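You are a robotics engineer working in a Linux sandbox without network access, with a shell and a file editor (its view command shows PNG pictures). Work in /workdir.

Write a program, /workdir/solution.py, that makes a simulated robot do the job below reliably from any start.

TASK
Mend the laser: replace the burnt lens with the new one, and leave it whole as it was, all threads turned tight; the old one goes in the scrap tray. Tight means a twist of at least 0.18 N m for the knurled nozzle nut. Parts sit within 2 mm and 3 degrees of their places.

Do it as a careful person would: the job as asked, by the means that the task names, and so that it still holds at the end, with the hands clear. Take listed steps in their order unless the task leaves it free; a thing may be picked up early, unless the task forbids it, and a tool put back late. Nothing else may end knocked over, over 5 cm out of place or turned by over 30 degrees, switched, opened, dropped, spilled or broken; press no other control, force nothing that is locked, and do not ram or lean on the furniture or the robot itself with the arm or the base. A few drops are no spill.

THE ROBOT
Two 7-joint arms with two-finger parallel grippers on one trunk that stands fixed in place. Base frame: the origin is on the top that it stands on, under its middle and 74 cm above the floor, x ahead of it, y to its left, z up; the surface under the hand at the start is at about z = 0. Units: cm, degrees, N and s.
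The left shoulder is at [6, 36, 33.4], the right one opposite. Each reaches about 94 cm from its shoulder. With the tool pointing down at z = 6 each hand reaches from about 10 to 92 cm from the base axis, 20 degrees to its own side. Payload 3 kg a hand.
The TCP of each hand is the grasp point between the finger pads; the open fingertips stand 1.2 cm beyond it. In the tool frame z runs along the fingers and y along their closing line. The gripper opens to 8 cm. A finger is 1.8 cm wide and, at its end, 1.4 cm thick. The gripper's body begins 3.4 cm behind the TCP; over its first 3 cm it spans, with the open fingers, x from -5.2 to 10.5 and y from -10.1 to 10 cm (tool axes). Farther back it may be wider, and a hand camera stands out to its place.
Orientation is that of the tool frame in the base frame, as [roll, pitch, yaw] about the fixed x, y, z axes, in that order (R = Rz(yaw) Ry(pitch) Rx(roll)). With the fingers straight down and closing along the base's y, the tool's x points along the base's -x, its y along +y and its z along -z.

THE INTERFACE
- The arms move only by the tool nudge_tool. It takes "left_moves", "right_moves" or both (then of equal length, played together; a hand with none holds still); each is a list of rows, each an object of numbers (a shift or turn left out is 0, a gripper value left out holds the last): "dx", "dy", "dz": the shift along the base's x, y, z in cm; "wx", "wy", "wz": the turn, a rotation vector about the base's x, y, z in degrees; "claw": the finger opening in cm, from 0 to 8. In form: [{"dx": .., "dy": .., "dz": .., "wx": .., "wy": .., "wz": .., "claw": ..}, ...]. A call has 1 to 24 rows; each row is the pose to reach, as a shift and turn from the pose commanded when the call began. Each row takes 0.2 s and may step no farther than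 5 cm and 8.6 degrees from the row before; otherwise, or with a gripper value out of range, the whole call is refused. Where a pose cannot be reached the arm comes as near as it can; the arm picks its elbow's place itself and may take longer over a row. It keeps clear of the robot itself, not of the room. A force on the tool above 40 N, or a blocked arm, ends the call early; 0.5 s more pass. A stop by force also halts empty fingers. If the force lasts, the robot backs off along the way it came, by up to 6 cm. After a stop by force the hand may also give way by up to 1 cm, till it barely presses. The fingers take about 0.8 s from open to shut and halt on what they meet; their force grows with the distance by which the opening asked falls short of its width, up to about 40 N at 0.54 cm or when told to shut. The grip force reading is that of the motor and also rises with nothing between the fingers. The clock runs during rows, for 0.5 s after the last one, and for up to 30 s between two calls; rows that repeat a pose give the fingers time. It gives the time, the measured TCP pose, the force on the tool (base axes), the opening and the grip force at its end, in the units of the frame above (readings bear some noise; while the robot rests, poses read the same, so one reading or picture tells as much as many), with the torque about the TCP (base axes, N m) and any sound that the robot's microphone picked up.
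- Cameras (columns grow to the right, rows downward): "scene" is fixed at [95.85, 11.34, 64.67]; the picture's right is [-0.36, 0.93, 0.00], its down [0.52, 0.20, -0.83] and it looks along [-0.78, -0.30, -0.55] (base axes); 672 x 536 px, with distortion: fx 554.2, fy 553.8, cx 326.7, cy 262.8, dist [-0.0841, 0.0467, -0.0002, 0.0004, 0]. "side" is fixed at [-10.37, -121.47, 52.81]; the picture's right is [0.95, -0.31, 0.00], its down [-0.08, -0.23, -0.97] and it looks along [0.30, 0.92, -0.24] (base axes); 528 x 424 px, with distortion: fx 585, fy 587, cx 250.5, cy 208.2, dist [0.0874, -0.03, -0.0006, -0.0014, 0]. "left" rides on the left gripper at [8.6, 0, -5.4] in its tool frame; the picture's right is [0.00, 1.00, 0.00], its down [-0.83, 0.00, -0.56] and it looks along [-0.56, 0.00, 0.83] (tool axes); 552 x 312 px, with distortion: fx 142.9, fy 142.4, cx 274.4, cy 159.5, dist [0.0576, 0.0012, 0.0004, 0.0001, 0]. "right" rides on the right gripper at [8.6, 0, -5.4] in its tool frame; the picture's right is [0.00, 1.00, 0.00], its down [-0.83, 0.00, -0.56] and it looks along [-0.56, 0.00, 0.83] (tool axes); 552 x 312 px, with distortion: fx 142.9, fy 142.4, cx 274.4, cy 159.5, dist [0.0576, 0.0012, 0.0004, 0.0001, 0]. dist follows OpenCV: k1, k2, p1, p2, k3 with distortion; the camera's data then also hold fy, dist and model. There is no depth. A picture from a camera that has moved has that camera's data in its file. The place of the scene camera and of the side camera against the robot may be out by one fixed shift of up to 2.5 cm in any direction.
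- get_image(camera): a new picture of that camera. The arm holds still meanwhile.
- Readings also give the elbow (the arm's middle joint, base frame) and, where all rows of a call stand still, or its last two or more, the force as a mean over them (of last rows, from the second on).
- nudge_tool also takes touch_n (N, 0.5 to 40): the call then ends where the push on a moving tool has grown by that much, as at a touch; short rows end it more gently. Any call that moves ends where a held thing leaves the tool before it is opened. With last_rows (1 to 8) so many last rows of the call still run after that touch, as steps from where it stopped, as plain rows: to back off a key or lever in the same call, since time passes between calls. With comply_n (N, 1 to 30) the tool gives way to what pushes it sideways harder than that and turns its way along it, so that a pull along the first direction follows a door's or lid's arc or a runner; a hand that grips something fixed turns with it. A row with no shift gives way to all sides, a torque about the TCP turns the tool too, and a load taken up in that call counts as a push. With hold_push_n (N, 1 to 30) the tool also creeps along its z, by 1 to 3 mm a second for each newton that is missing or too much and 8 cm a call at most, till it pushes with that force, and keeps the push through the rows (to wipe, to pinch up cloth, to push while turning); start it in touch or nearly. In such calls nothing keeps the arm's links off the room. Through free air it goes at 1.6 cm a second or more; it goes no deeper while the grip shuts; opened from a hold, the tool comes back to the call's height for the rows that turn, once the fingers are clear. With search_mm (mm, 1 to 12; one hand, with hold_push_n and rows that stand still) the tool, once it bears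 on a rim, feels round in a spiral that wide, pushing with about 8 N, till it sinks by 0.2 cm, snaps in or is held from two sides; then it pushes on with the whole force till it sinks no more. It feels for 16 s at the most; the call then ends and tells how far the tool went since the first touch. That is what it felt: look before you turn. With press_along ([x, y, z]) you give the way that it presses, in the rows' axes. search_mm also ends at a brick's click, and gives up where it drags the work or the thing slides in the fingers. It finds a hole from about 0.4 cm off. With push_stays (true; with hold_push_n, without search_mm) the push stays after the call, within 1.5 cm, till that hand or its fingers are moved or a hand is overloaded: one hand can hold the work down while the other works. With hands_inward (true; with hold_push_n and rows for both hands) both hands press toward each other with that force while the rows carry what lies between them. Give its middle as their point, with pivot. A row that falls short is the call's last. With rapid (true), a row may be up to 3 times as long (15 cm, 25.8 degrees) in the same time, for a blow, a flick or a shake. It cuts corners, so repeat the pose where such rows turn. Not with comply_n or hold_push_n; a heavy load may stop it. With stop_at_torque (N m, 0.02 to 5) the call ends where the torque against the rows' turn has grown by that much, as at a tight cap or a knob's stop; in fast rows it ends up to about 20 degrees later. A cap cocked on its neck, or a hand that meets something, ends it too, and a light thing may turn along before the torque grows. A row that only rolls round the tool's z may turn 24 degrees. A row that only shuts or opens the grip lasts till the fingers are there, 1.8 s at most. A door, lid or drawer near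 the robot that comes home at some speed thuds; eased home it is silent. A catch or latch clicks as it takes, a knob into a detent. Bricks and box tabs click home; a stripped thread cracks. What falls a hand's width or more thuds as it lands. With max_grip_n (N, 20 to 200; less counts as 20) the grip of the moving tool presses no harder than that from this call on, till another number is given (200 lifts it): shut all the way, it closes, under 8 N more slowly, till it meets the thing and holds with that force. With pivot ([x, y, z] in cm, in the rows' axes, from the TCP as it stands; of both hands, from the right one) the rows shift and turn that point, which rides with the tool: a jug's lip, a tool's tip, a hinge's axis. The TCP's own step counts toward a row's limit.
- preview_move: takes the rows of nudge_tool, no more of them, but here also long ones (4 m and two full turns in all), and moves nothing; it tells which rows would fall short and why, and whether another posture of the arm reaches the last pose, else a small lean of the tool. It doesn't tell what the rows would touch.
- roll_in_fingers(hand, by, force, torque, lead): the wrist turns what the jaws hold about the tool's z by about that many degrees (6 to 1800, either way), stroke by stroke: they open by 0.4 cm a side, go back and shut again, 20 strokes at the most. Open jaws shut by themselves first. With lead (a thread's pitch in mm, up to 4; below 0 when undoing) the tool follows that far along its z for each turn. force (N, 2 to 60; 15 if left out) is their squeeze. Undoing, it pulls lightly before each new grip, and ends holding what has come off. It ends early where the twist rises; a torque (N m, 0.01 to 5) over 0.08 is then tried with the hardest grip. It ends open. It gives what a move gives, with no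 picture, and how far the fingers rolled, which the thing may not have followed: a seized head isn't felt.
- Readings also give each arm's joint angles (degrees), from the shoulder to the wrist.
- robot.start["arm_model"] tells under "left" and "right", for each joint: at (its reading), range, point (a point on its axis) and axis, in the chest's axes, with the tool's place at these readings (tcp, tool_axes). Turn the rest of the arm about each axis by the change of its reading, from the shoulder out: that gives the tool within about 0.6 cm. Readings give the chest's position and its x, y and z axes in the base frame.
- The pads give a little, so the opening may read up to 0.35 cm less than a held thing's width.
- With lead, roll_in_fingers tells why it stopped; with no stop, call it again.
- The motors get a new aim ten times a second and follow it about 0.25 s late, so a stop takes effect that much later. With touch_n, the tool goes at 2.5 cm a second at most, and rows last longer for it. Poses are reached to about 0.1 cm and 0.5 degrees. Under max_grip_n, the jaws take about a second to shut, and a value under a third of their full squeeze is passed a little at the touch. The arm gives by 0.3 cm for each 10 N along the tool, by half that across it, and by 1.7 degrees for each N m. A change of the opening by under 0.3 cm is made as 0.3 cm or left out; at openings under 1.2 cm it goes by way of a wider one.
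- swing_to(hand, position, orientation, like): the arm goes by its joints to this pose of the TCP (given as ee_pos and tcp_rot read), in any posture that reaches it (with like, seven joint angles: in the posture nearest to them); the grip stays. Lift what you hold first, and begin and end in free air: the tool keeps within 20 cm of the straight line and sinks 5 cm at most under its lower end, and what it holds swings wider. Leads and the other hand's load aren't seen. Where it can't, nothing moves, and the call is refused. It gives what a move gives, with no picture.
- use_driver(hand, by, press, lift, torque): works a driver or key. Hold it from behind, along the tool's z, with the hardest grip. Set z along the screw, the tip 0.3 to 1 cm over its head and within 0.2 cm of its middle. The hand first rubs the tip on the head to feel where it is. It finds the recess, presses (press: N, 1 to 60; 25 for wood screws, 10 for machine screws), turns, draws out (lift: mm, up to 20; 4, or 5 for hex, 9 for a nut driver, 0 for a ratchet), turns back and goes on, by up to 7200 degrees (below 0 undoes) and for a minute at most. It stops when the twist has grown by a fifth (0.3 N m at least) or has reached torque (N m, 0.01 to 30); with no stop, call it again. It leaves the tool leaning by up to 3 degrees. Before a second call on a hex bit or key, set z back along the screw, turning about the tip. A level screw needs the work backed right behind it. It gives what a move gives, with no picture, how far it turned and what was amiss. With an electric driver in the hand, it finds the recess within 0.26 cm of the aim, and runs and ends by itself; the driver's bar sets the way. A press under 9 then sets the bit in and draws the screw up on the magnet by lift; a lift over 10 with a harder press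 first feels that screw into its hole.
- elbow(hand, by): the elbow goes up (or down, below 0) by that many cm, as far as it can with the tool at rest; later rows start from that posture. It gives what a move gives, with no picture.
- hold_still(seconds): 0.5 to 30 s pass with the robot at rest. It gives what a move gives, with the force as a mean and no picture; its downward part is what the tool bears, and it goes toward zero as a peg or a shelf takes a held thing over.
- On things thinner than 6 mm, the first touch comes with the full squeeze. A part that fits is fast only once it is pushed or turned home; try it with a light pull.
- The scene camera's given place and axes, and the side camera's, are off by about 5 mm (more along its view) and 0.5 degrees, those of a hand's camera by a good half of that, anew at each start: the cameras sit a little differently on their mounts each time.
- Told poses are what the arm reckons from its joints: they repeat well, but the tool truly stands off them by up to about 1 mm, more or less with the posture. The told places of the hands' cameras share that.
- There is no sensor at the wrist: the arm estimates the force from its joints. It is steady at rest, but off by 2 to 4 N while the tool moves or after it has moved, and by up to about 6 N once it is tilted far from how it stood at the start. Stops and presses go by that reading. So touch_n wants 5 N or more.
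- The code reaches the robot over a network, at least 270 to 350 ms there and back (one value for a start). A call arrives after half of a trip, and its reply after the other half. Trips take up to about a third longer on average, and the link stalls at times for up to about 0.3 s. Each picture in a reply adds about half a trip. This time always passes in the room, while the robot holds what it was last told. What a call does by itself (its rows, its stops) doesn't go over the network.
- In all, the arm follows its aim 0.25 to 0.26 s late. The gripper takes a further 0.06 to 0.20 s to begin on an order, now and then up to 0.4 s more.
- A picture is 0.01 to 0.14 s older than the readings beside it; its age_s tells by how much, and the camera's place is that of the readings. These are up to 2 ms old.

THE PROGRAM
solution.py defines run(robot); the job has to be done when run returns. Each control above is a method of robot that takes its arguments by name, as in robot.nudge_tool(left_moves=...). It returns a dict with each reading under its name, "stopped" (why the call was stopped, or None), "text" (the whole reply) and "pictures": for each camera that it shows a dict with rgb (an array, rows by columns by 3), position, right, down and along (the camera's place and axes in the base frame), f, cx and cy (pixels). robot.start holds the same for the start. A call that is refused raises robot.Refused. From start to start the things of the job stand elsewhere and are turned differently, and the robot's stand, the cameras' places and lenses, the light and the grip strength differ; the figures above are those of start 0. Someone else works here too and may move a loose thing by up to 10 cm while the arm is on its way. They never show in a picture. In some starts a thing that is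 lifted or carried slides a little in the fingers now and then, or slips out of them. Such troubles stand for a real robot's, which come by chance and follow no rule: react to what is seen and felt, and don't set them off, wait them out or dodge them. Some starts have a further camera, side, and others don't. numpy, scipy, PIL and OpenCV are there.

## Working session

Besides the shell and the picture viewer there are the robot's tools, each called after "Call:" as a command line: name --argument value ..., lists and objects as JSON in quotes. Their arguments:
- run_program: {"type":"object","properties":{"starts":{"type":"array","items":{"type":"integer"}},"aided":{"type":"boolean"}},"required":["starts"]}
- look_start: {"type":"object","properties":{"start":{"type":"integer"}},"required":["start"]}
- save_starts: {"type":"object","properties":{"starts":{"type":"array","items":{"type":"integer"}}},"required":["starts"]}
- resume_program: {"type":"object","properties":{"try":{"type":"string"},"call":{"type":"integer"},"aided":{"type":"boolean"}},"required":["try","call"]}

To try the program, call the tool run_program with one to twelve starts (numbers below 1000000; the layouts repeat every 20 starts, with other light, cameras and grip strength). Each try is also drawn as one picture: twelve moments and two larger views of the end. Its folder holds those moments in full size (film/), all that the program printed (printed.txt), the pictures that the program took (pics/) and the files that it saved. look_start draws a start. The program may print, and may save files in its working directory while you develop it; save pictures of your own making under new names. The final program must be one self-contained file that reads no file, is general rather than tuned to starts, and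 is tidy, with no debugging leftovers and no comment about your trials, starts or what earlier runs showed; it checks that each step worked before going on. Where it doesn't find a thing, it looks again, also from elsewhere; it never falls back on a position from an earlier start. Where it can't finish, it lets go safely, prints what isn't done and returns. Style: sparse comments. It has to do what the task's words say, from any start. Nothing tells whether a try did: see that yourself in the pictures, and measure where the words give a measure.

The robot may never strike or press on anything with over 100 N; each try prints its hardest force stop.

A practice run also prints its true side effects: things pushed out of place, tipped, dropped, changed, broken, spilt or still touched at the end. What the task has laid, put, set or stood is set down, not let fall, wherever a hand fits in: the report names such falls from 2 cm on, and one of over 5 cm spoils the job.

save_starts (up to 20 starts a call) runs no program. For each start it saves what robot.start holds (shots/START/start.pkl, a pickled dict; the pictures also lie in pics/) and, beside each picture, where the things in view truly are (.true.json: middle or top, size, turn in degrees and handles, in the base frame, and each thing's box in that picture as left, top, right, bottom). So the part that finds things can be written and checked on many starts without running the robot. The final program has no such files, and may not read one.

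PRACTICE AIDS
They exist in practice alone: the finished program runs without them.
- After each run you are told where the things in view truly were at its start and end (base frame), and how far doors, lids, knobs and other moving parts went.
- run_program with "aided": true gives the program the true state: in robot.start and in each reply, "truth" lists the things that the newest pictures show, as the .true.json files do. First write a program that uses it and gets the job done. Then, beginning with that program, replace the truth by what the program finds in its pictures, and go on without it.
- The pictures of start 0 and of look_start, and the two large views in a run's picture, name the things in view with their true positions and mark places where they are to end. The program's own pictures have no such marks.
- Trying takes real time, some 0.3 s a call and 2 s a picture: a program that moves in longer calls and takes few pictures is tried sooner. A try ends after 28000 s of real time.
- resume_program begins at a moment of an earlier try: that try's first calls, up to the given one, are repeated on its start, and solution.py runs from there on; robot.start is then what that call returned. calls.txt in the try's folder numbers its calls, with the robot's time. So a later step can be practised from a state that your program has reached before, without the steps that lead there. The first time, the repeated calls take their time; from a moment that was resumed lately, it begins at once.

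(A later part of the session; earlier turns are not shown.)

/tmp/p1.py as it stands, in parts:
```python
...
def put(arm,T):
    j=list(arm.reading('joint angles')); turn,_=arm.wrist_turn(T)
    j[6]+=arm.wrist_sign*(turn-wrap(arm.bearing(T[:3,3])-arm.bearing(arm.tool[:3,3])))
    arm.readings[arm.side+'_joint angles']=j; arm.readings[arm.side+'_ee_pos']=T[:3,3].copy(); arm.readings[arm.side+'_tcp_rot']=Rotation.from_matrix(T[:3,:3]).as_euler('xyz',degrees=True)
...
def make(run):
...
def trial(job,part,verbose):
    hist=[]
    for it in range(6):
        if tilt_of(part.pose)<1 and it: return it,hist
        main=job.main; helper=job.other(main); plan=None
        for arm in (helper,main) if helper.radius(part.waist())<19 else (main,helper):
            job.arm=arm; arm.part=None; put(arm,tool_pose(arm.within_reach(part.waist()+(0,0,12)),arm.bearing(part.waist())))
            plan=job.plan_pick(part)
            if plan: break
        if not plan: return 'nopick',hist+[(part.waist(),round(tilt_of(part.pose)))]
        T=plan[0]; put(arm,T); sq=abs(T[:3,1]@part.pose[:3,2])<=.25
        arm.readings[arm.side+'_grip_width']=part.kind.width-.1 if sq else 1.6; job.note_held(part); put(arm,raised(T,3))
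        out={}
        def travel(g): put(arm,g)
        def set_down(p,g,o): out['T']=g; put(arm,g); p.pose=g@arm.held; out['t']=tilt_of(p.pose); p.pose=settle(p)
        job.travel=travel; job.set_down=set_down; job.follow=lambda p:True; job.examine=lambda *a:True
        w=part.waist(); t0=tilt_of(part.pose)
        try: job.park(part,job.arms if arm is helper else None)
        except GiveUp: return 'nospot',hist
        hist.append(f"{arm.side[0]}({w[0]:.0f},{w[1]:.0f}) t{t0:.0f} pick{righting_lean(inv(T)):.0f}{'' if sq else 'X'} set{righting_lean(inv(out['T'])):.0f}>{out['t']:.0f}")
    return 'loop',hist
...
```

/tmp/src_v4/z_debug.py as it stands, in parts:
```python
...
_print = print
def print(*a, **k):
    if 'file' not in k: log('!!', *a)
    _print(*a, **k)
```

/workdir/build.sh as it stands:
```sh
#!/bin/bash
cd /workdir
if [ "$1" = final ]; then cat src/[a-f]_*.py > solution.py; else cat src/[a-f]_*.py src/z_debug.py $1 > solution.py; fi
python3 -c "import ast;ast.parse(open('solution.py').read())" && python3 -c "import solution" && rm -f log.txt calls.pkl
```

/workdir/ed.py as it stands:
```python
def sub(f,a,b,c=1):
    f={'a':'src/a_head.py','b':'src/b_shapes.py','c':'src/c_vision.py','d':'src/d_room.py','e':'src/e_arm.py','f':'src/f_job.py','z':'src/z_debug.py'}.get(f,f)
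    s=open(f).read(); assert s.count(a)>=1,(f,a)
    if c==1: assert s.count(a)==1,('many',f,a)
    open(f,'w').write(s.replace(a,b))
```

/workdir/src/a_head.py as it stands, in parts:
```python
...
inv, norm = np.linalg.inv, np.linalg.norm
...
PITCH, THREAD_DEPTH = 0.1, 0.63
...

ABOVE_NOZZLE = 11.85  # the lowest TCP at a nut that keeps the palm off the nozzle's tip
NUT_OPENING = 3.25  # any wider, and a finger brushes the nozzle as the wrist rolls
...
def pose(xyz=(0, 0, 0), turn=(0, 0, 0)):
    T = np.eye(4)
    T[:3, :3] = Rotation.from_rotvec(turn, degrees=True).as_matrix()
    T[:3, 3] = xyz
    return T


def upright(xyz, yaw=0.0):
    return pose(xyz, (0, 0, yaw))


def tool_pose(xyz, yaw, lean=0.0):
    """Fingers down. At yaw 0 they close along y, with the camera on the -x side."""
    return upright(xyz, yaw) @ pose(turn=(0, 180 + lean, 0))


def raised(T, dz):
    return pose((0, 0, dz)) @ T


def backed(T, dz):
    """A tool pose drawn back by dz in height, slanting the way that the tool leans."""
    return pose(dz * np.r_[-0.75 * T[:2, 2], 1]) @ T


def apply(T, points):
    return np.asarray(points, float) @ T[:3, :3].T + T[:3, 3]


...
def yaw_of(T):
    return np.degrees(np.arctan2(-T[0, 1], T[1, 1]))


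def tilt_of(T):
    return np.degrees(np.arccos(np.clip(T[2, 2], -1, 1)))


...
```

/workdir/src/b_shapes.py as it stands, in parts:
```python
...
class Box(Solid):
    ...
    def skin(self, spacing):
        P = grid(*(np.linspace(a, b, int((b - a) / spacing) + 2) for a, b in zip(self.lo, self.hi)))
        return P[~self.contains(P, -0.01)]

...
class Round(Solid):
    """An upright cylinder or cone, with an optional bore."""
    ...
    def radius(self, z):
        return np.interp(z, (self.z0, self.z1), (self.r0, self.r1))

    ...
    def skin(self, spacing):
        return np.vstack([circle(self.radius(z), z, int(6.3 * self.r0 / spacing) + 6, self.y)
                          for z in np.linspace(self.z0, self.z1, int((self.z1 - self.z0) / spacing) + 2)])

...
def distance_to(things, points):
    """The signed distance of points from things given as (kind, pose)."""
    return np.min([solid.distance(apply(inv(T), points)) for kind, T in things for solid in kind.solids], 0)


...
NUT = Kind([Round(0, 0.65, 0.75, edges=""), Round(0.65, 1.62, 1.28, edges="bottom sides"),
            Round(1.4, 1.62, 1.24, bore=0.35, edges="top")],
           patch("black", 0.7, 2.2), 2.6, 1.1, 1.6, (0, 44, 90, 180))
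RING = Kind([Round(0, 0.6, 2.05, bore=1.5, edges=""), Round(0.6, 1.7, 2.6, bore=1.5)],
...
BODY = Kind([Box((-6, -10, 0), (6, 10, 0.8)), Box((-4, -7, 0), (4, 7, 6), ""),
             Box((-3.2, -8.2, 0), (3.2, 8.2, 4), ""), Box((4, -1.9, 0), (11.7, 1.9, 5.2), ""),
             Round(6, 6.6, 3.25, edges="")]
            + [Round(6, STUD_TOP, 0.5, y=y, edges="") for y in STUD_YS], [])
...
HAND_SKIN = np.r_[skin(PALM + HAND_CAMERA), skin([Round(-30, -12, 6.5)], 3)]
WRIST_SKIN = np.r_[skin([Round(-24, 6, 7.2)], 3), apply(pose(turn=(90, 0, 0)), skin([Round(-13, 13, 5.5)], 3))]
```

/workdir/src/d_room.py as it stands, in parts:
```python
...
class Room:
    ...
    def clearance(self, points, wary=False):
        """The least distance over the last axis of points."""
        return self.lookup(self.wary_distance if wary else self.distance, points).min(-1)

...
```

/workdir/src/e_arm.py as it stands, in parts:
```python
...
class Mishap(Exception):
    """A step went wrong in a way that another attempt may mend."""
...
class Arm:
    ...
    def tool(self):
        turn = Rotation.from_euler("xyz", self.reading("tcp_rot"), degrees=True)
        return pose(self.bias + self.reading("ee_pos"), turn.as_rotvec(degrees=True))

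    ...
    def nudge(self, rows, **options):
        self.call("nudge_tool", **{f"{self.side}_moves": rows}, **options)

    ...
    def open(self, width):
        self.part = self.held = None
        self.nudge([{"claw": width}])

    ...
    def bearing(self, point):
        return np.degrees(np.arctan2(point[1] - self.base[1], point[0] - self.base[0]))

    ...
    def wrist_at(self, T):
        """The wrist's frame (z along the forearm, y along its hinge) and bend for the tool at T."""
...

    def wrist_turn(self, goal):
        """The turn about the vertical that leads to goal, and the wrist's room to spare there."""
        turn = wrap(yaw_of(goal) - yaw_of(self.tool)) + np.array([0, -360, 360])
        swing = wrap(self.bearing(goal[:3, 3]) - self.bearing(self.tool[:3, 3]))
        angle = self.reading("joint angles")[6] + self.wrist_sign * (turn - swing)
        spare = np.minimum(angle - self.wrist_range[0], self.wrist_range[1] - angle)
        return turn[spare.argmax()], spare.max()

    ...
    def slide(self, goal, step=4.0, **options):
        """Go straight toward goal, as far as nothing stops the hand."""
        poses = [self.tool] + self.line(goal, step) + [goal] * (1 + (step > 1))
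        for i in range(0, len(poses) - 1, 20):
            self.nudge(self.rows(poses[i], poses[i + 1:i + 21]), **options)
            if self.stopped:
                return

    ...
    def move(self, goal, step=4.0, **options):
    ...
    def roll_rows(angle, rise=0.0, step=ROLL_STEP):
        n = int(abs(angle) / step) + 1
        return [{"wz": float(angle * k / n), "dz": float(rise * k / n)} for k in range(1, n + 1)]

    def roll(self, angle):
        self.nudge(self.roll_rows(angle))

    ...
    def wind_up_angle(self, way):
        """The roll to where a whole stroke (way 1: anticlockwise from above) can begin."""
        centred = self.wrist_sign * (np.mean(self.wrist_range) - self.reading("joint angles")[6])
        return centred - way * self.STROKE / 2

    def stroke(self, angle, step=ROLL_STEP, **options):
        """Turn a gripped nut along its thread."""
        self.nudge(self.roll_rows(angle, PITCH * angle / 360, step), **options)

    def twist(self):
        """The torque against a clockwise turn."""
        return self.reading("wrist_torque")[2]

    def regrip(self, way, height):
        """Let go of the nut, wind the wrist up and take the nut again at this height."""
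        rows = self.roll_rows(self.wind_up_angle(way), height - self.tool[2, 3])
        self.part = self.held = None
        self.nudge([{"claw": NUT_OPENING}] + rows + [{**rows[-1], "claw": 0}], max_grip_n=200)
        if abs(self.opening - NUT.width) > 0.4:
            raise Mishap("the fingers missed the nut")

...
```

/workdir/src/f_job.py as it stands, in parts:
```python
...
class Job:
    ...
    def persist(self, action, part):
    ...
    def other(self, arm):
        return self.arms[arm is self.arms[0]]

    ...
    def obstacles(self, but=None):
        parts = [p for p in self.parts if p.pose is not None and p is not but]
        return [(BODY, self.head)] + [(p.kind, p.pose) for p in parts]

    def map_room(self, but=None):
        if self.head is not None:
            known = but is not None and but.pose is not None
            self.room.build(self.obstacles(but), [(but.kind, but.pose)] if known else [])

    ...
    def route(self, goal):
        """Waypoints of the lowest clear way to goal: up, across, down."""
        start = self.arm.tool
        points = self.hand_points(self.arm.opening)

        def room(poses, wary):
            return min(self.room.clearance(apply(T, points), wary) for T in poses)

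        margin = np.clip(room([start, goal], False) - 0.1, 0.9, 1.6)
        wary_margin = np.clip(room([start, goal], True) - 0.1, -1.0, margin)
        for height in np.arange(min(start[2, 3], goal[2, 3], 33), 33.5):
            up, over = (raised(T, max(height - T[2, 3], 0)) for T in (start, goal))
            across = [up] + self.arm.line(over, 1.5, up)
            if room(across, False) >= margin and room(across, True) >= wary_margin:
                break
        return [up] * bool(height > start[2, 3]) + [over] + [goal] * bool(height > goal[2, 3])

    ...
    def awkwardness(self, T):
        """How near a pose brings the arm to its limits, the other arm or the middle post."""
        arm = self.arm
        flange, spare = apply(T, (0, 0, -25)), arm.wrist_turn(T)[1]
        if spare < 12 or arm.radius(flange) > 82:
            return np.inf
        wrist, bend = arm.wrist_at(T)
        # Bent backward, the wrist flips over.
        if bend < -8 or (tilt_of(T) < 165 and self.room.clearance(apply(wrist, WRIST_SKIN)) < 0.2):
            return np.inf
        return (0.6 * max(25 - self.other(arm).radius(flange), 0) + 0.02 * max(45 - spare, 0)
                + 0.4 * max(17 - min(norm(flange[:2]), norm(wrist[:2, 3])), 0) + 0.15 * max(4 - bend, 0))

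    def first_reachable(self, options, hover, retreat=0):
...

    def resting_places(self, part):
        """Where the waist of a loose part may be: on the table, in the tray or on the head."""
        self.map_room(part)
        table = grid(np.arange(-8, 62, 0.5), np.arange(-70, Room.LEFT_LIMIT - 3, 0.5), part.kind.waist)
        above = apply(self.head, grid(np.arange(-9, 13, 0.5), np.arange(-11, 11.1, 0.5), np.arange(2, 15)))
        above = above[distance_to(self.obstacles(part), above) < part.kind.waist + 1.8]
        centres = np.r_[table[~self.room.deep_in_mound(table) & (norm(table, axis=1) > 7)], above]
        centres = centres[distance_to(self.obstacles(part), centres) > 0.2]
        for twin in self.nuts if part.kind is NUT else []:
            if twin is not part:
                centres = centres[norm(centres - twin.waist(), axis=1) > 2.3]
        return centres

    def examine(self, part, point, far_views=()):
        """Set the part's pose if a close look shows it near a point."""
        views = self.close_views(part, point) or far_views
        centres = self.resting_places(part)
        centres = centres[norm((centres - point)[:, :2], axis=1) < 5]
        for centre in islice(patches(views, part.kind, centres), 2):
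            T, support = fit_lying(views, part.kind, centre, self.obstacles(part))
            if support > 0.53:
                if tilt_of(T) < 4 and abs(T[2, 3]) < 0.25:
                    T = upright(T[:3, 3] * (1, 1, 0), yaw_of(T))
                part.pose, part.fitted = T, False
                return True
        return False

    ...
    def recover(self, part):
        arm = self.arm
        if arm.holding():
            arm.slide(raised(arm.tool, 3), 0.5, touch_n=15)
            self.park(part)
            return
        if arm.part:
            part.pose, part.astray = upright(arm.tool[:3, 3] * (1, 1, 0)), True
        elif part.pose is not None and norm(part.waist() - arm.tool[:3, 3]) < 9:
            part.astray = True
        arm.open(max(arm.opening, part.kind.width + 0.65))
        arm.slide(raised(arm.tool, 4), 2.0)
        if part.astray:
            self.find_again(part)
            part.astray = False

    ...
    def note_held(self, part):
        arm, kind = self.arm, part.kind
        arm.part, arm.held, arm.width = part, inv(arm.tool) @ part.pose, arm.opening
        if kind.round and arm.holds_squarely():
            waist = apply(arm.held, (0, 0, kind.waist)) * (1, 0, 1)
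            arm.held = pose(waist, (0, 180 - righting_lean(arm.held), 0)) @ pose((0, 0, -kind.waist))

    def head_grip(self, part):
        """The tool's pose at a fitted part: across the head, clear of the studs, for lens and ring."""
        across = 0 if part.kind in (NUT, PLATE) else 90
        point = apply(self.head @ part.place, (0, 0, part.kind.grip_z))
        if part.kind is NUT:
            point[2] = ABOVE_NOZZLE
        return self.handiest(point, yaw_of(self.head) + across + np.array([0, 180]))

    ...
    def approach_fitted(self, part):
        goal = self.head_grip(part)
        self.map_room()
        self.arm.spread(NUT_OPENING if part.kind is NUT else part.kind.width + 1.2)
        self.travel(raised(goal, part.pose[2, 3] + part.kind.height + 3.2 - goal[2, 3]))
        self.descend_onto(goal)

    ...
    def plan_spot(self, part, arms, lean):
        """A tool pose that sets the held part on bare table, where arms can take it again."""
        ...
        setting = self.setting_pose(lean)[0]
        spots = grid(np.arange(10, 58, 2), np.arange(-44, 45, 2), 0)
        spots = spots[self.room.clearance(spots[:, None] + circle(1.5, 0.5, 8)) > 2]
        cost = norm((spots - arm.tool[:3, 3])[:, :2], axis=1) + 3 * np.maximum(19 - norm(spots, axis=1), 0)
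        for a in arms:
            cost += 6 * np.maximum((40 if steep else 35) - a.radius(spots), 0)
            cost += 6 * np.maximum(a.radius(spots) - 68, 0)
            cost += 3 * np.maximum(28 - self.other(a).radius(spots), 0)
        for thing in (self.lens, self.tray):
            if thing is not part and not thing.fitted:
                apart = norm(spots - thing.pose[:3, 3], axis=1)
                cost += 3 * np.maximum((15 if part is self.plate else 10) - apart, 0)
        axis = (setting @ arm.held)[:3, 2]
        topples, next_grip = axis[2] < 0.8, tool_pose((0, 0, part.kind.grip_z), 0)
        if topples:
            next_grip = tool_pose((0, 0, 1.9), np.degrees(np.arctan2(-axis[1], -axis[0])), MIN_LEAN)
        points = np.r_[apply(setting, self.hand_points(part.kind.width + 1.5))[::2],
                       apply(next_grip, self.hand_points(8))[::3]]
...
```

```bash
cd /workdir; for d in runs/02[0-7]_*; do g=$(grep -m1 "stroke<unscrew" $d/log.txt 2>/dev/null | sed -e 's/.* g \([0-9.]*\) .*/\1/'); echo -n "${d#runs/}:$g "; done; echo
cat > x10.py <<'EOF'


def run(robot):
    job = Job(robot); job.persist(job.survey, job.lens); arm = job.arm; nut = job.nuts[0]
    job.approach_fitted(nut)
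    for z in (11.9, 12.05, 12.2, 12.35, 12.0):
        arm.regrip(-1, z); out = []; w = arm.opening
        for _ in range(14):
            arm.stroke(-20, step=11); out.append(arm.twist())
        _print(z, 'w', w, arm.opening, 'z', round(arm.tool[2, 3], 2), 'mean %.2f' % np.mean(out[2:]), np.round(out, 2))
    arm.open(NUT_OPENING); arm.roll(arm.wind_up_angle(-1)); out = []
    for _ in range(14):
        arm.stroke(-20, step=11); out.append(arm.twist())
    _print('idle mean %.2f' % np.mean(out[2:]))
    arm.move(raised(arm.tool, 7))
EOF
./build.sh x10.py
```

```text
020_start0:40.1 020_start11:32.7 020_start12:37.4 020_start13:38.2 020_start15:40.5 020_start16:31.4 020_start18:34.3 020_start19:40.8 020_start2:42.8 020_start4:44.0 020_start5:39.3 020_start9:36.2 021_start9: 022_start0:39.6 022_start1:33.8 022_start10:37.0 022_start14:41.9 022_start15:41.0 022_start18:34.4 022_start3:30.5 022_start4:44.9 022_start6:40.0 022_start7:37.8 022_start8:37.8 022_start9:35.8 023_start0: 024_start0:40.5 024_start11:32.8 024_start12:37.5 024_start13:38.0 024_start15:40.8 024_start16:30.6 024_start17:45.2 024_start19:40.9 024_start2:43.4 024_start3:30.7 024_start4:45.0 024_start5:39.3 025_start0: 026_start100:35.1 026_start101:44.2 026_start103:31.4 026_start104:34.2 026_start106:40.3 026_start107:34.0 026_start108:33.1 026_start109:38.5 026_start110:42.1 026_start114:42.2 026_start115:32.2 026_start118:38.0 027_start100:35.0 027_start101:45.1 027_start104:33.9 027_start106:40.7 027_start108:32.8 027_start109:38.1 027_start111:38.1 027_start114:41.3 027_start115:32.3 027_start118:38.1 
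```

Call:
run_program --starts '[3,16,111]' --aided true

```text
start 3: the program ran to its end; ended at 246 s after 153 calls; force stops 0; side effects: none; picture: runs/030_start3/film.png
truly, at the start (base frame, cm): lens middle [14.4, -8.7, 1.0], turned 91.0 degrees; pressure ring middle [26.0, -6.0, 8.1], turned -90.0 degrees; gas nozzle middle [26.0, -6.0, 12.0], turned -90.0 degrees; knurled nozzle nut middle [26.0, -0.5, 10.6], turned -90.0 degrees; knurled nozzle nut middle [26.0, -11.5, 10.6], turned -90.0 degrees; burnt lens middle [26.0, -6.0, 6.9], turned -90.0 degrees; scrap tray top [26.0, 24.0, 0.4], turned -90.0 degrees; leaflet middle [55.4, -10.3, 13.3], turned -106.0 degrees; torch middle [63.0, 38.0, 2.2], turned -70.0 degrees
truly, at the end (base frame, cm): lens middle [14.4, -8.7, 1.0], turned 91.0 degrees; pressure ring middle [26.0, -6.0, 8.1], turned -90.0 degrees; gas nozzle middle [26.0, -6.0, 12.0], turned -90.0 degrees; knurled nozzle nut middle [26.0, -0.5, 10.6], turned -90.0 degrees; knurled nozzle nut middle [26.0, -11.5, 10.6], turned -130.0 degrees; burnt lens middle [26.0, -6.0, 6.9], turned -90.0 degrees; scrap tray top [26.0, 24.0, 0.4], turned -90.0 degrees; leaflet middle [55.4, -10.3, 13.3], turned -106.0 degrees; scrap tray middle [26.0, 24.0, 1.4], turned -90.0 degrees
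11.9 w 2.51 2.46 z 11.79 mean 0.07 [ 0.05  0.06  0.18  0.25 -0.15  0.03  0.16 -0.06  0.14  0.32 -0.04  0.1   0.18 -0.28]
12.05 w 2.46 2.44 z 11.97 mean 0.11 [ 0.2   0.12  0.06  0.28 -0.05 -0.03  0.29  0.22  0.06  0.09  0.01  0.18  0.25  0.01]
12.2 w 2.49 2.44 z 12.0 mean 0.11 [ 0.3   0.11 -0.03  0.31 -0.09  0.11  0.18  0.17  0.1   0.25 -0.06  0.08  0.22  0.03]
12.35 w 2.46 2.44 z 12.22 mean 0.13 [ 0.32 -0.02  0.21  0.29  0.04  0.2   0.24 -0.11  0.18  0.17  0.02  0.15  0.39 -0.22]
12.0 w 2.49 2.46 z 11.97 mean 0.12 [ 0.37 -0.26  0.1   0.19  0.06  0.08  0.02 -0.02  0.3   0.24 -0.05  0.19  0.35 -0.01]
idle mean -0.07

start 16: the program ran to its end; ended at 250 s after 153 calls; force stops 0; side effects: none; picture: runs/030_start16/film.png
truly, at the start (base frame, cm): lens middle [21.0, -24.6, 1.0], turned -130.0 degrees; pressure ring middle [31.0, -11.0, 8.1], turned -90.0 degrees; gas nozzle middle [31.0, -11.0, 12.0], turned -90.0 degrees; knurled nozzle nut middle [31.0, -5.5, 10.6], turned -90.0 degrees; knurled nozzle nut middle [31.0, -16.5, 10.6], turned -90.0 degrees; burnt lens middle [31.0, -11.0, 6.9], turned -90.0 degrees; scrap tray top [31.0, 19.0, 0.4], turned -90.0 degrees; leaflet middle [54.4, -11.4, 13.3], turned -79.0 degrees; scrap tray middle [31.0, 19.0, 1.4], turned -90.0 degrees
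truly, at the end (base frame, cm): lens middle [21.0, -24.6, 1.0], turned -130.0 degrees; pressure ring middle [31.0, -11.0, 8.1], turned -90.0 degrees; gas nozzle middle [31.0, -11.0, 12.0], turned -90.0 degrees; knurled nozzle nut middle [31.0, -5.5, 10.6], turned -90.0 degrees; knurled nozzle nut middle [31.0, -16.5, 10.6], turned -130.0 degrees; burnt lens middle [31.0, -11.0, 6.9], turned -90.0 degrees; scrap tray top [31.0, 19.0, 0.4], turned -90.0 degrees; leaflet middle [54.4, -11.4, 13.3], turned -79.0 degrees; scrap tray middle [31.0, 19.0, 1.4], turned -90.0 degrees
11.9 w 2.51 2.48 z 11.79 mean 0.20 [ 0.05  0.2   0.2   0.31  0.26  0.19  0.28  0.09  0.1   0.41  0.09  0.11  0.38 -0.03]
12.05 w 2.48 2.48 z 11.9 mean 0.15 [ 0.19  0.27  0.08  0.05  0.22  0.04  0.29  0.25  0.08  0.19  0.19 -0.02  0.16  0.26]
12.2 w 2.44 2.44 z 12.07 mean 0.14 [ 0.31  0.29  0.09  0.13  0.15  0.15  0.29  0.37 -0.15  0.31  0.23 -0.03  0.14  0.02]
12.35 w 2.44 2.44 z 12.2 mean 0.14 [ 0.06  0.09 -0.06  0.35  0.07  0.14  0.1   0.22  0.1   0.2   0.23  0.12  0.21 -0.01]
12.0 w 2.51 2.48 z 11.87 mean 0.07 [ 0.42  0.27  0.11  0.19 -0.14  0.06  0.03  0.    0.26  0.05  0.13 -0.03  0.23 -0.1 ]
idle mean -0.02

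start 111: the program ran to its end; ended at 252 s after 151 calls; force stops 0; side effects: none; picture: runs/030_start111/film.png
truly, at the start (base frame, cm): lens middle [22.3, -29.3, 1.0], turned -81.0 degrees; pressure ring middle [31.0, -6.0, 8.1], turned -90.0 degrees; gas nozzle middle [31.0, -6.0, 12.0], turned -90.0 degrees; knurled nozzle nut middle [31.0, -0.5, 10.6], turned -90.0 degrees; knurled nozzle nut middle [31.0, -11.5, 10.6], turned -90.0 degrees; burnt lens middle [31.0, -6.0, 6.9], turned -90.0 degrees; scrap tray top [31.0, 24.0, 0.4], turned -90.0 degrees; leaflet middle [61.6, -6.1, 13.3], turned -73.0 degrees
truly, at the end (base frame, cm): lens middle [22.3, -29.3, 1.0], turned -81.0 degrees; pressure ring middle [31.0, -6.0, 8.1], turned -90.0 degrees; gas nozzle middle [31.0, -6.0, 12.0], turned -90.0 degrees; knurled nozzle nut middle [31.0, -0.5, 10.6], turned -90.0 degrees; knurled nozzle nut middle [31.0, -11.5, 10.6], turned -132.0 degrees; burnt lens middle [31.0, -6.0, 6.9], turned -90.0 degrees; scrap tray top [31.0, 24.0, 0.4], turned -90.0 degrees; leaflet middle [61.6, -6.1, 13.3], turned -73.0 degrees; scrap tray middle [31.0, 24.0, 1.4], turned -90.0 degrees
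11.9 w 2.5 2.46 z 11.84 mean 0.16 [-0.08  0.29  0.25  0.45 -0.05  0.11  0.2  -0.14  0.14  0.35  0.1   0.16  0.28  0.06]
12.05 w 2.46 2.42 z 12.06 mean 0.21 [0.19 0.24 0.09 0.26 0.25 0.14 0.23 0.26 0.14 0.37 0.22 0.12 0.3  0.16]
12.2 w 2.5 2.46 z 11.94 mean 0.15 [ 0.37  0.11  0.12  0.43 -0.07  0.16  0.29  0.07  0.22  0.33  0.01  0.09  0.18 -0.07]
12.35 w 2.46 2.42 z 12.21 mean 0.21 [0.2  0.05 0.18 0.47 0.09 0.06 0.23 0.07 0.13 0.5  0.13 0.17 0.36 0.1 ]
12.0 w 2.5 2.46 z 11.84 mean 0.20 [ 0.44 -0.01  0.2   0.4   0.05  0.22  0.35  0.06  0.23  0.31  0.05  0.18  0.23  0.07]
idle mean 0.03
```

```bash
cd /workdir; cp -r src /tmp/src_v5; cat > /tmp/e.py <<'EOF'
exec(open('ed.py').read())
sub('a', "ABOVE_NOZZLE = 11.85  # the lowest TCP at a nut that keeps the palm off the nozzle's tip",
         "ABOVE_NOZZLE = 12.15  # the TCP's height at a nut; it keeps the palm off the nozzle's tip")
sub('b', "2.6, 1.1, 1.6, (0, 44, 90, 180))", "2.6, 1.1, 1.75, (0, 44, 90, 180))")
sub('b', "WRIST_SKIN = np.r_[skin([Round(-24, 6, 7.2)], 3), apply(pose(turn=(90, 0, 0)), skin([Round(-13, 13, 5.5)], 3))]",
         "WRIST_SKIN = np.r_[skin([Round(-24, 6, 7.2)], 3),\n                   apply(pose(turn=(90, 0, 0)), skin([Round(-13, 13, 5.5)], 3))]")
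sub('e', '''        """Turn a gripped nut along its thread."""
        self.nudge(self.roll_rows(angle, PITCH * angle / 360, step), **options)
''', '''        """Turn a gripped nut along its thread."""
        start = self.tool
        self.nudge(self.roll_rows(angle, PITCH * angle / 360, step), **options)
        if self.stopped or norm((self.tool - start)[:3, 3]) > 0.6:
            raise Mishap("the hand met something while turning a nut")
''')
sub('e', '''    def wrist_turn(self, goal):''', '''    def span(self, T):
        """How far the wrist is from the shoulder."""
        centre = self.wrist_at(T)[0][:3, 3]
        return np.hypot(self.radius(centre), centre[2] - self.SHOULDER_Z)

    def lifted(self, T, dz):
        """T raised by dz, and moved out and ahead as far as the wrist needs to pass the shoulder."""
        outward = upright((0, 0, 0), self.bearing(T[:3, 3]) / 2)[:3, 0]
        T = raised(T, dz)
        while dz > 0 and self.span(T) < 24:
            T = pose(outward) @ T
        return T

    def wrist_turn(self, goal):''')
sub('f', '''            up, over = (raised(T, max(height - T[2, 3], 0)) for T in (start, goal))
''', '''            up, over = (self.arm.lifted(T, max(height - T[2, 3], 0)) for T in (start, goal))
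''')
sub('f', '''        wrist, bend = arm.wrist_at(T)
        # Bent backward, the wrist flips over.
        if bend < -8 or (tilt_of(T) < 165 and self.room.clearance(apply(wrist, WRIST_SKIN)) < 0.2):
            return np.inf
        return (0.6 * max(25 - self.other(arm).radius(flange), 0) + 0.02 * max(45 - spare, 0)
                + 0.4 * max(17 - min(norm(flange[:2]), norm(wrist[:2, 3])), 0) + 0.15 * max(4 - bend, 0))
''', '''        (wrist, bend), span = arm.wrist_at(T), arm.span(T)
        # Bent backward, the wrist flips over.
        if bend < -8 or span < 20:
            return np.inf
        if tilt_of(T) < 165 and self.room.clearance(apply(wrist, WRIST_SKIN)) < 0.2:
            return np.inf
        return (0.6 * max(25 - self.other(arm).radius(flange), 0)
                + 0.4 * max(17 - min(norm(flange[:2]), norm(wrist[:2, 3])), 0)
                + 0.02 * max(45 - spare, 0) + 0.15 * max(4 - bend, 0) + 0.5 * max(25 - span, 0))
''')
sub('f', '''        centres = centres[distance_to(self.obstacles(part), centres) > 0.2]
''', '''        centres = centres[self.may_rest(part, centres)]
''')
sub('f', '''    def resting_places(self, part):''', '''    def may_rest(self, part, waists):
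        """Nothing comes to lie inside a thing, or under another part."""
        things = self.obstacles(part)
        overhead = [distance_to(things[1:], waists + (0, 0, dz)) for dz in (1.5, 2.5, 3.5)]
        return (distance_to(things, waists) > 0.2) & (np.min(overhead, 0) > 0.4)

    def resting_places(self, part):''')
sub('f', '''            if support > 0.53:
''', '''            if support > 0.53 and self.may_rest(part, apply(T, (0, 0, part.kind.waist))):
''')
sub('f', '''        arm.open(max(arm.opening, part.kind.width + 0.65))
        arm.slide(raised(arm.tool, 4), 2.0)
''', '''        arm.open(max(arm.opening, part.kind.width + 0.65))
        arm.slide(backed(arm.tool, 4), 1.0, touch_n=15)
''')
sub('f', '''        for thing in (self.lens, self.tray):
''', '''        ways = spots[:, None] + np.linspace(0, 1, 20)[:, None] * (arm.tool[:3, 3] * (1, 1, 0) - spots[:, None])
        cost += 2 * norm(ways[:, -1] - spots, axis=1) * (distance_to([(BODY, self.head)], ways) < 1).mean(1)
        for thing in (self.lens, self.tray):
''')
EOF
python3 /tmp/e.py; grep -n "def plan_spot" -A 36 src/f_job.py
```

```text
552:    def plan_spot(self, part, arms, lean):
553-        """A tool pose that sets the held part on bare table, where arms can take it again."""
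554-        arm, steep = self.arm, lean > 45
555-        setting = self.setting_pose(lean)[0]
556-        spots = grid(np.arange(10, 58, 2), np.arange(-44, 45, 2), 0)
557-        spots = spots[self.room.clearance(spots[:, None] + circle(1.5, 0.5, 8)) > 2]
558-        cost = norm((spots - arm.tool[:3, 3])[:, :2], axis=1) + 3 * np.maximum(19 - norm(spots, axis=1), 0)
559-        for a in arms:
560-            cost += 6 * np.maximum((40 if steep else 35) - a.radius(spots), 0)
561-            cost += 6 * np.maximum(a.radius(spots) - 68, 0)
562-            cost += 3 * np.maximum(28 - self.other(a).radius(spots), 0)
563-        ways = spots[:, None] + np.linspace(0, 1, 20)[:, None] * (arm.tool[:3, 3] * (1, 1, 0) - spots[:, None])
564-        cost += 2 * norm(ways[:, -1] - spots, axis=1) * (distance_to([(BODY, self.head)], ways) < 1).mean(1)
565-        for thing in (self.lens, self.tray):
566-            if thing is not part and not thing.fitted:
567-                apart = norm(spots - thing.pose[:3, 3], axis=1)
568-                cost += 3 * np.maximum((15 if part is self.plate else 10) - apart, 0)
569-        axis = (setting @ arm.held)[:3, 2]
570-        topples, next_grip = axis[2] < 0.8, tool_pose((0, 0, part.kind.grip_z), 0)
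571-        if topples:
572-            next_grip = tool_pose((0, 0, 1.9), np.degrees(np.arctan2(-axis[1], -axis[0])), MIN_LEAN)
573-        points = np.r_[apply(setting, self.hand_points(part.kind.width + 1.5))[::2],
574-                       apply(next_grip, self.hand_points(8))[::3]]
575-        options = []
576-        for yaw in yaw_of(arm.tool) + np.arange(-180, 180, 20):
577-            inward = abs(wrap(yaw - np.array([arm.bearing(spot) for spot in spots])))
578-            some = np.nonzero((inward < 60) | (not steep))[0]
579-            some = some[np.argsort(cost[some])[:150]]
580-            room = self.room.clearance(spots[some, None] + apply(upright((0, 0, 0), yaw), points), wary=True)
581-            for i, clear in zip(some[room > 1.0], room[room > 1.0]):
582-                spot = upright(spots[i], yaw)
583-                T = spot @ setting
584-                turn = 0.3 * inward[i] if steep else 0.08 * abs(arm.wrist_turn(T)[0])
585-                awkward = self.awkwardness(T) + (min(self.awkwardness(spot @ next_grip), 5) if topples else 0)
586-                options.append((cost[i] - 6 * min(clear, 2.8) + turn + 6 * awkward, T))
587-        return self.first_reachable(options, 3, 12)
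588-
```

```bash
cd /workdir; cat > /tmp/e.py <<'EOF'
exec(open('ed.py').read())
sub('f', '''        cost = norm((spots - arm.tool[:3, 3])[:, :2], axis=1) + 3 * np.maximum(19 - norm(spots, axis=1), 0)
''', '''        here = arm.tool[:3, 3] * (1, 1, 0)
        over_head = (distance_to([(BODY, self.head)], np.linspace(here, spots, 20)) < 1).mean(0)
        cost = norm(spots - here, axis=1) * (1 + W_OVER * over_head) + 3 * np.maximum(19 - norm(spots, axis=1), 0)
''')
sub('f', '''        ways = spots[:, None] + np.linspace(0, 1, 20)[:, None] * (arm.tool[:3, 3] * (1, 1, 0) - spots[:, None])
        cost += 2 * norm(ways[:, -1] - spots, axis=1) * (distance_to([(BODY, self.head)], ways) < 1).mean(1)
''', '')
EOF
python3 /tmp/e.py; cat > /tmp/p3.py <<'EOF'
import sys; a=sys.argv; sys.argv=['x']; __name__='x'; exec(open('/tmp/p1.py').read())
for run in a[1:]:
  for W_OVER in (0,2,4):
    job=make(run); arm=job.arm; out=[]
    for part in job.nuts+[job.plate,job.ring]:
        T=job.head_grip(part)
        if part.kind is NUT: T=tool_pose(T[:3,3],40); part.pose=raised(part.pose,.63)
        put(arm,T); arm.readings[arm.side+'_grip_width']=part.kind.width-.1; job.note_held(part); part.fitted=False; put(arm,raised(T,4)); job.map_room(part)
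        p=job.plan_spot(part,[arm],0)[0]; part.pose=upright((p@arm.held)[:3,3]*(1,1,0),yaw_of(p@arm.held)); put(arm,raised(p,5)); arm.part=None
        out.append(np.round((part.pose-job.head)[:2,3]).astype(int).tolist())
    print(run,job.head[:2,3].round(),arm.side[0],W_OVER,out,flush=True)
EOF
for r in 024_start0 024_start11 024_start12 024_start13 024_start15 024_start16 024_start17 024_start19 024_start2 024_start3 024_start4 024_start5; do python3 /tmp/p3.py $r > /tmp/o_$r.txt 2>&1 & done; wait; cat /tmp/o_024*.txt; nproc
```

```text
024_start0 [ 31. -11.] l 0 [[-13, 1], [-11, 11], [11, 13], [-3, 15]]
024_start0 [ 31. -11.] l 2 [[-11, -1], [1, 17], [-11, 11], [11, 11]]
024_start0 [ 31. -11.] l 4 [[-11, -1], [1, 17], [-11, 11], [11, 9]]
024_start11 [31. -6.] l 0 [[9, -16], [-13, 6], [-13, -4], [3, 16]]
024_start11 [31. -6.] l 2 [[7, -18], [3, 16], [-11, 10], [-11, -4]]
024_start11 [31. -6.] l 4 [[3, -18], [3, 16], [-11, 0], [13, -12]]
024_start12 [ 31. -11.] l 0 [[-13, -3], [7, 15], [3, -15], [-3, 15]]
024_start12 [ 31. -11.] l 2 [[-13, -3], [-1, 17], [3, -15], [-11, 15]]
024_start12 [ 31. -11.] l 4 [[-13, -3], [-1, 17], [3, -15], [-17, 1]]
024_start13 [26.  4.] r 0 [[10, -16], [8, 16], [16, 14], [12, -8]]
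024_start13 [26.  4.] r 2 [[6, -16], [8, 16], [14, 8], [12, -8]]
024_start13 [26.  4.] r 4 [[6, -16], [8, 16], [14, 6], [12, -8]]
024_start15 [31. -6.] l 0 [[-13, -4], [7, 14], [1, -20], [-1, 16]]
024_start15 [31. -6.] l 2 [[7, -18], [3, 16], [-13, -2], [1, -20]]
024_start15 [31. -6.] l 4 [[3, -18], [3, 16], [-13, -2], [-11, 10]]
024_start16 [ 31. -11.] l 0 [[-13, 1], [-11, 11], [-5, 17], [5, -15]]
024_start16 [ 31. -11.] l 2 [[-13, 1], [-11, 11], [-5, 17], [5, -15]]
024_start16 [ 31. -11.] l 4 [[-13, 1], [-3, 15], [-11, 11], [5, -15]]
024_start17 [26. -1.] l 0 [[6, -21], [2, -17], [16, 37], [10, -15]]
024_start17 [26. -1.] l 2 [[6, -21], [16, 37], [-10, 1], [4, -15]]
024_start17 [26. -1.] l 4 [[4, -21], [18, 41], [-10, 1], [4, -15]]
024_start19 [31. -1.] l 0 [[-3, -17], [11, 15], [-11, -11], [11, 9]]
024_start19 [31. -1.] l 2 [[-3, -17], [11, 15], [-11, -11], [-13, 3]]
024_start19 [31. -1.] l 4 [[-3, -17], [11, 19], [15, 7], [-13, 1]]
024_start2 [26. -6.] l 0 [[10, -14], [10, 16], [14, 24], [4, 14]]
024_start2 [26. -6.] l 2 [[10, -14], [10, 16], [14, 10], [2, 14]]
024_start2 [26. -6.] l 4 [[10, -16], [4, 16], [12, 10], [-12, -2]]
024_start3 [26. -6.] l 0 [[8, -16], [10, 16], [16, 22], [4, 14]]
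024_start3 [26. -6.] l 2 [[8, -16], [10, 16], [16, 22], [12, 10]]
024_start3 [26. -6.] l 4 [[8, -16], [4, 16], [12, 10], [4, -20]]
024_start4 [ 21. -11.] l 0 [[11, -15], [9, 15], [13, 23], [-1, 15]]
024_start4 [ 21. -11.] l 2 [[11, -15], [9, 15], [-1, 15], [15, 15]]
024_start4 [ 21. -11.] l 4 [[11, -15], [1, 15], [11, 11], [13, 21]]
024_start5 [26. -1.] l 0 [[10, -15], [12, 15], [16, 27], [8, -25]]
024_start5 [26. -1.] l 2 [[10, -15], [10, 15], [-10, -9], [16, 15]]
024_start5 [26. -1.] l 4 [[10, -19], [10, 15], [14, -7], [16, 15]]
2
```

```bash
cd /workdir; cat > /tmp/e.py <<'EOF'
exec(open('ed.py').read())
sub('f', '''        cost = norm(spots - here, axis=1) * (1 + W_OVER * over_head) + 3 * np.maximum(19 - norm(spots, axis=1), 0)
''', '''        cost = norm(spots - here, axis=1) * (1 + 2 * over_head) + 3 * np.maximum(19 - norm(spots, axis=1), 0)
''')
EOF
python3 /tmp/e.py; ./build.sh; awk 'length>110{print FILENAME": "FNR}' src/[a-f]*.py
```

```text
(no output)
```

Call:
run_program --starts '[4,104,124,0,115,111,16,106]' --aided true

```text
start 4: the program ran to its end; ended at 914 s after 436 calls; force stops 0; side effects: none; picture: runs/031_start4/film.png
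truly, at the start (base frame, cm): lens middle [4.7, -20.3, 1.0], turned 161.0 degrees; pressure ring middle [21.0, -11.0, 8.1], turned -90.0 degrees; gas nozzle middle [21.0, -11.0, 12.0], turned -90.0 degrees; knurled nozzle nut middle [21.0, -5.5, 10.6], turned -90.0 degrees; knurled nozzle nut middle [21.0, -16.5, 10.6], turned -90.0 degrees; burnt lens middle [21.0, -11.0, 6.9], turned -90.0 degrees; scrap tray top [21.0, 19.0, 0.4], turned -90.0 degrees; leaflet middle [52.7, 0.3, 13.3], turned -102.0 degrees
truly, at the end (base frame, cm): lens middle [21.0, -11.0, 6.9], turned 91.0 degrees; pressure ring middle [21.0, -10.9, 8.1], turned -90.0 degrees; gas nozzle middle [20.9, -11.1, 12.0], turned -90.0 degrees; knurled nozzle nut middle [21.0, -5.5, 10.6], turned 91.0 degrees; knurled nozzle nut middle [21.0, -16.5, 10.6], turned 61.0 degrees; burnt lens middle [21.0, 19.0, 1.4], turned -115.0 degrees; scrap tray top [21.0, 19.0, 0.4], turned -90.0 degrees
The lens is replaced and the head is whole and tight.

start 104: the program ran to its end; ended at 1007 s after 471 calls; force stops 0; side effects: none; picture: runs/031_start104/film.png
truly, at the start (base frame, cm): lens middle [4.7, -20.3, 1.0], turned 161.0 degrees; pressure ring middle [21.0, -11.0, 8.1], turned -90.0 degrees; gas nozzle middle [21.0, -11.0, 12.0], turned -90.0 degrees; knurled nozzle nut middle [21.0, -5.5, 10.6], turned -90.0 degrees; knurled nozzle nut middle [21.0, -16.5, 10.6], turned -90.0 degrees; burnt lens middle [21.0, -11.0, 6.9], turned -90.0 degrees; scrap tray top [21.0, 19.0, 0.4], turned -90.0 degrees; leaflet middle [52.7, 0.3, 13.3], turned -102.0 degrees
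truly, at the end (base frame, cm): lens middle [21.0, -10.9, 6.9], turned 107.0 degrees; pressure ring middle [21.0, -10.9, 8.1], turned -90.0 degrees; gas nozzle middle [21.0, -11.0, 12.0], turned -90.0 degrees; knurled nozzle nut middle [21.0, -5.5, 10.6], turned 93.0 degrees; knurled nozzle nut middle [21.0, -16.5, 10.6], turned 78.0 degrees; burnt lens middle [21.2, 18.8, 1.4], turned -24.0 degrees; scrap tray top [21.0, 19.0, 0.4], turned -90.0 degrees
The lens is replaced and the head is whole and tight.

start 124: the program ran to its end; ended at 934 s after 444 calls; force stops 0; side effects: none; picture: runs/031_start124/film.png
truly, at the start (base frame, cm): lens middle [4.7, -20.3, 1.0], turned 161.0 degrees; pressure ring middle [21.0, -11.0, 8.1], turned -90.0 degrees; gas nozzle middle [21.0, -11.0, 12.0], turned -90.0 degrees; knurled nozzle nut middle [21.0, -5.5, 10.6], turned -90.0 degrees; knurled nozzle nut middle [21.0, -16.5, 10.6], turned -90.0 degrees; burnt lens middle [21.0, -11.0, 6.9], turned -90.0 degrees; scrap tray top [21.0, 19.0, 0.4], turned -90.0 degrees; leaflet middle [52.7, 0.3, 13.3], turned -102.0 degrees
truly, at the end (base frame, cm): lens middle [21.0, -11.0, 6.9], turned 101.0 degrees; pressure ring middle [21.0, -11.0, 8.1], turned -80.0 degrees; gas nozzle middle [21.0, -11.1, 12.0], turned -90.0 degrees; knurled nozzle nut middle [21.0, -5.5, 10.6], turned 103.0 degrees; knurled nozzle nut middle [21.0, -16.5, 10.6], turned 66.0 degrees; burnt lens middle [21.1, 18.8, 1.4], turned 17.0 degrees; scrap tray top [21.0, 19.0, 0.4], turned -90.0 degrees
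The lens is replaced and the head is whole and tight.

start 0: the program ran to its end; ended at 984 s after 456 calls; force stops 0; side effects: none; picture: runs/031_start0/film.png
truly, at the start (base frame, cm): lens middle [15.6, -23.1, 1.0], turned -178.0 degrees; pressure ring middle [31.0, -11.0, 8.1], turned -90.0 degrees; gas nozzle middle [31.0, -11.0, 12.0], turned -90.0 degrees; knurled nozzle nut middle [31.0, -5.5, 10.6], turned -90.0 degrees; knurled nozzle nut middle [31.0, -16.5, 10.6], turned -90.0 degrees; burnt lens middle [31.0, -11.0, 6.9], turned -90.0 degrees; scrap tray top [31.0, 19.0, 0.4], turned -90.0 degrees; leaflet middle [62.3, -4.1, 13.3], turned -93.0 degrees; scrap tray middle [31.0, 19.0, 1.4], turned -90.0 degrees
truly, at the end (base frame, cm): lens middle [31.0, -10.9, 6.9], turned 105.0 degrees; pressure ring middle [31.0, -10.9, 8.1], turned -100.0 degrees; gas nozzle middle [31.0, -11.1, 12.0], turned -90.0 degrees; knurled nozzle nut middle [31.0, -5.5, 10.6], turned 0.0 degrees; knurled nozzle nut middle [31.0, -16.5, 10.6], turned 4.0 degrees; burnt lens middle [30.9, 19.0, 1.4], turned -134.0 degrees; scrap tray top [31.0, 19.0, 0.4], turned -90.0 degrees
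Trying again: the gas nozzle slipped.
Trying again: the nozzle nut slipped.
The lens is replaced and the head is whole and tight.

start 115: the program ran to its end; ended at 831 s after 402 calls; force stops 0; side effects: none; picture: runs/031_start115/film.png
truly, at the start (base frame, cm): lens middle [15.8, -24.2, 1.0], turned 79.0 degrees; pressure ring middle [31.0, -6.0, 8.1], turned -90.0 degrees; gas nozzle middle [31.0, -6.0, 12.0], turned -90.0 degrees; knurled nozzle nut middle [31.0, -0.5, 10.6], turned -90.0 degrees; knurled nozzle nut middle [31.0, -11.5, 10.6], turned -90.0 degrees; burnt lens middle [31.0, -6.0, 6.9], turned -90.0 degrees; scrap tray top [31.0, 24.0, 0.4], turned -90.0 degrees; leaflet middle [55.0, -4.5, 13.3], turned -85.0 degrees
truly, at the end (base frame, cm): lens middle [31.0, -5.9, 6.9], turned -21.0 degrees; pressure ring middle [31.0, -5.9, 8.1], turned -80.0 degrees; gas nozzle middle [31.0, -6.0, 12.0], turned -90.0 degrees; knurled nozzle nut middle [31.0, -0.5, 10.6], turned 4.0 degrees; knurled nozzle nut middle [31.0, -11.5, 10.6], turned 66.0 degrees; burnt lens middle [31.1, 24.2, 1.4], turned -134.0 degrees; scrap tray top [31.0, 24.0, 0.4], turned -90.0 degrees
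The lens is replaced and the head is whole and tight.

start 111: the program ran to its end; ended at 941 s after 443 calls; force stops 0; side effects: none; picture: runs/031_start111/film.png
truly, at the start (base frame, cm): lens middle [22.3, -29.3, 1.0], turned -81.0 degrees; pressure ring middle [31.0, -6.0, 8.1], turned -90.0 degrees; gas nozzle middle [31.0, -6.0, 12.0], turned -90.0 degrees; knurled nozzle nut middle [31.0, -0.5, 10.6], turned -90.0 degrees; knurled nozzle nut middle [31.0, -11.5, 10.6], turned -90.0 degrees; burnt lens middle [31.0, -6.0, 6.9], turned -90.0 degrees; scrap tray top [31.0, 24.0, 0.4], turned -90.0 degrees; leaflet middle [61.6, -6.1, 13.3], turned -73.0 degrees
truly, at the end (base frame, cm): lens middle [31.0, -6.0, 6.9], turned -53.0 degrees; pressure ring middle [31.1, -6.0, 8.1], turned 40.0 degrees; gas nozzle middle [31.1, -6.1, 12.0], turned -90.0 degrees; knurled nozzle nut middle [31.0, -0.5, 10.6], turned 1.0 degrees; knurled nozzle nut middle [31.0, -11.5, 10.6], turned 62.0 degrees; burnt lens middle [31.0, 24.1, 1.4], turned -133.0 degrees; scrap tray top [31.0, 24.0, 0.4], turned -90.0 degrees
The lens is replaced and the head is whole and tight.

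start 16: the program ran to its end; ended at 960 s after 459 calls; force stops 0; side effects: none; picture: runs/031_start16/film.png
truly, at the start (base frame, cm): lens middle [21.0, -24.6, 1.0], turned -130.0 degrees; pressure ring middle [31.0, -11.0, 8.1], turned -90.0 degrees; gas nozzle middle [31.0, -11.0, 12.0], turned -90.0 degrees; knurled nozzle nut middle [31.0, -5.5, 10.6], turned -90.0 degrees; knurled nozzle nut middle [31.0, -16.5, 10.6], turned -90.0 degrees; burnt lens middle [31.0, -11.0, 6.9], turned -90.0 degrees; scrap tray top [31.0, 19.0, 0.4], turned -90.0 degrees; leaflet middle [54.4, -11.4, 13.3], turned -79.0 degrees; scrap tray middle [31.0, 19.0, 1.4], turned -90.0 degrees
truly, at the end (base frame, cm): lens middle [31.0, -10.9, 6.9], turned -81.0 degrees; pressure ring middle [31.0, -10.9, 8.1], turned 16.0 degrees; gas nozzle middle [31.0, -11.0, 12.0], turned -90.0 degrees; knurled nozzle nut middle [31.0, -5.5, 10.6], turned 30.0 degrees; knurled nozzle nut middle [31.0, -16.5, 10.6], turned 2.0 degrees; burnt lens middle [31.1, 18.9, 1.4], turned -134.0 degrees; scrap tray top [31.0, 19.0, 0.4], turned -90.0 degrees
Trying again: the pressure ring does not sit right.
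Trying again: the pressure ring does not sit right.
The lens is replaced and the head is whole and tight.

start 106: the program ran to its end; ended at 846 s after 398 calls; force stops 0; side effects: none; picture: runs/031_start106/film.png
truly, at the start (base frame, cm): lens middle [14.9, -9.1, 1.0], turned 19.0 degrees; pressure ring middle [31.0, -11.0, 8.1], turned -90.0 degrees; gas nozzle middle [31.0, -11.0, 12.0], turned -90.0 degrees; knurled nozzle nut middle [31.0, -5.5, 10.6], turned -90.0 degrees; knurled nozzle nut middle [31.0, -16.5, 10.6], turned -90.0 degrees; burnt lens middle [31.0, -11.0, 6.9], turned -90.0 degrees; scrap tray top [31.0, 19.0, 0.4], turned -90.0 degrees; leaflet middle [57.0, -10.6, 13.3], turned -97.0 degrees
truly, at the end (base frame, cm): lens middle [31.0, -11.0, 6.9], turned 149.0 degrees; pressure ring middle [31.0, -11.1, 8.1], turned -79.0 degrees; gas nozzle middle [31.0, -10.9, 12.0], turned -90.0 degrees; knurled nozzle nut middle [31.0, -5.5, 10.6], turned -5.0 degrees; knurled nozzle nut middle [31.0, -16.5, 10.6], turned -124.0 degrees; burnt lens middle [31.0, 19.1, 1.4], turned -133.0 degrees; scrap tray top [31.0, 19.0, 0.4], turned -90.0 degrees
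The lens is replaced and the head is whole and tight.
```

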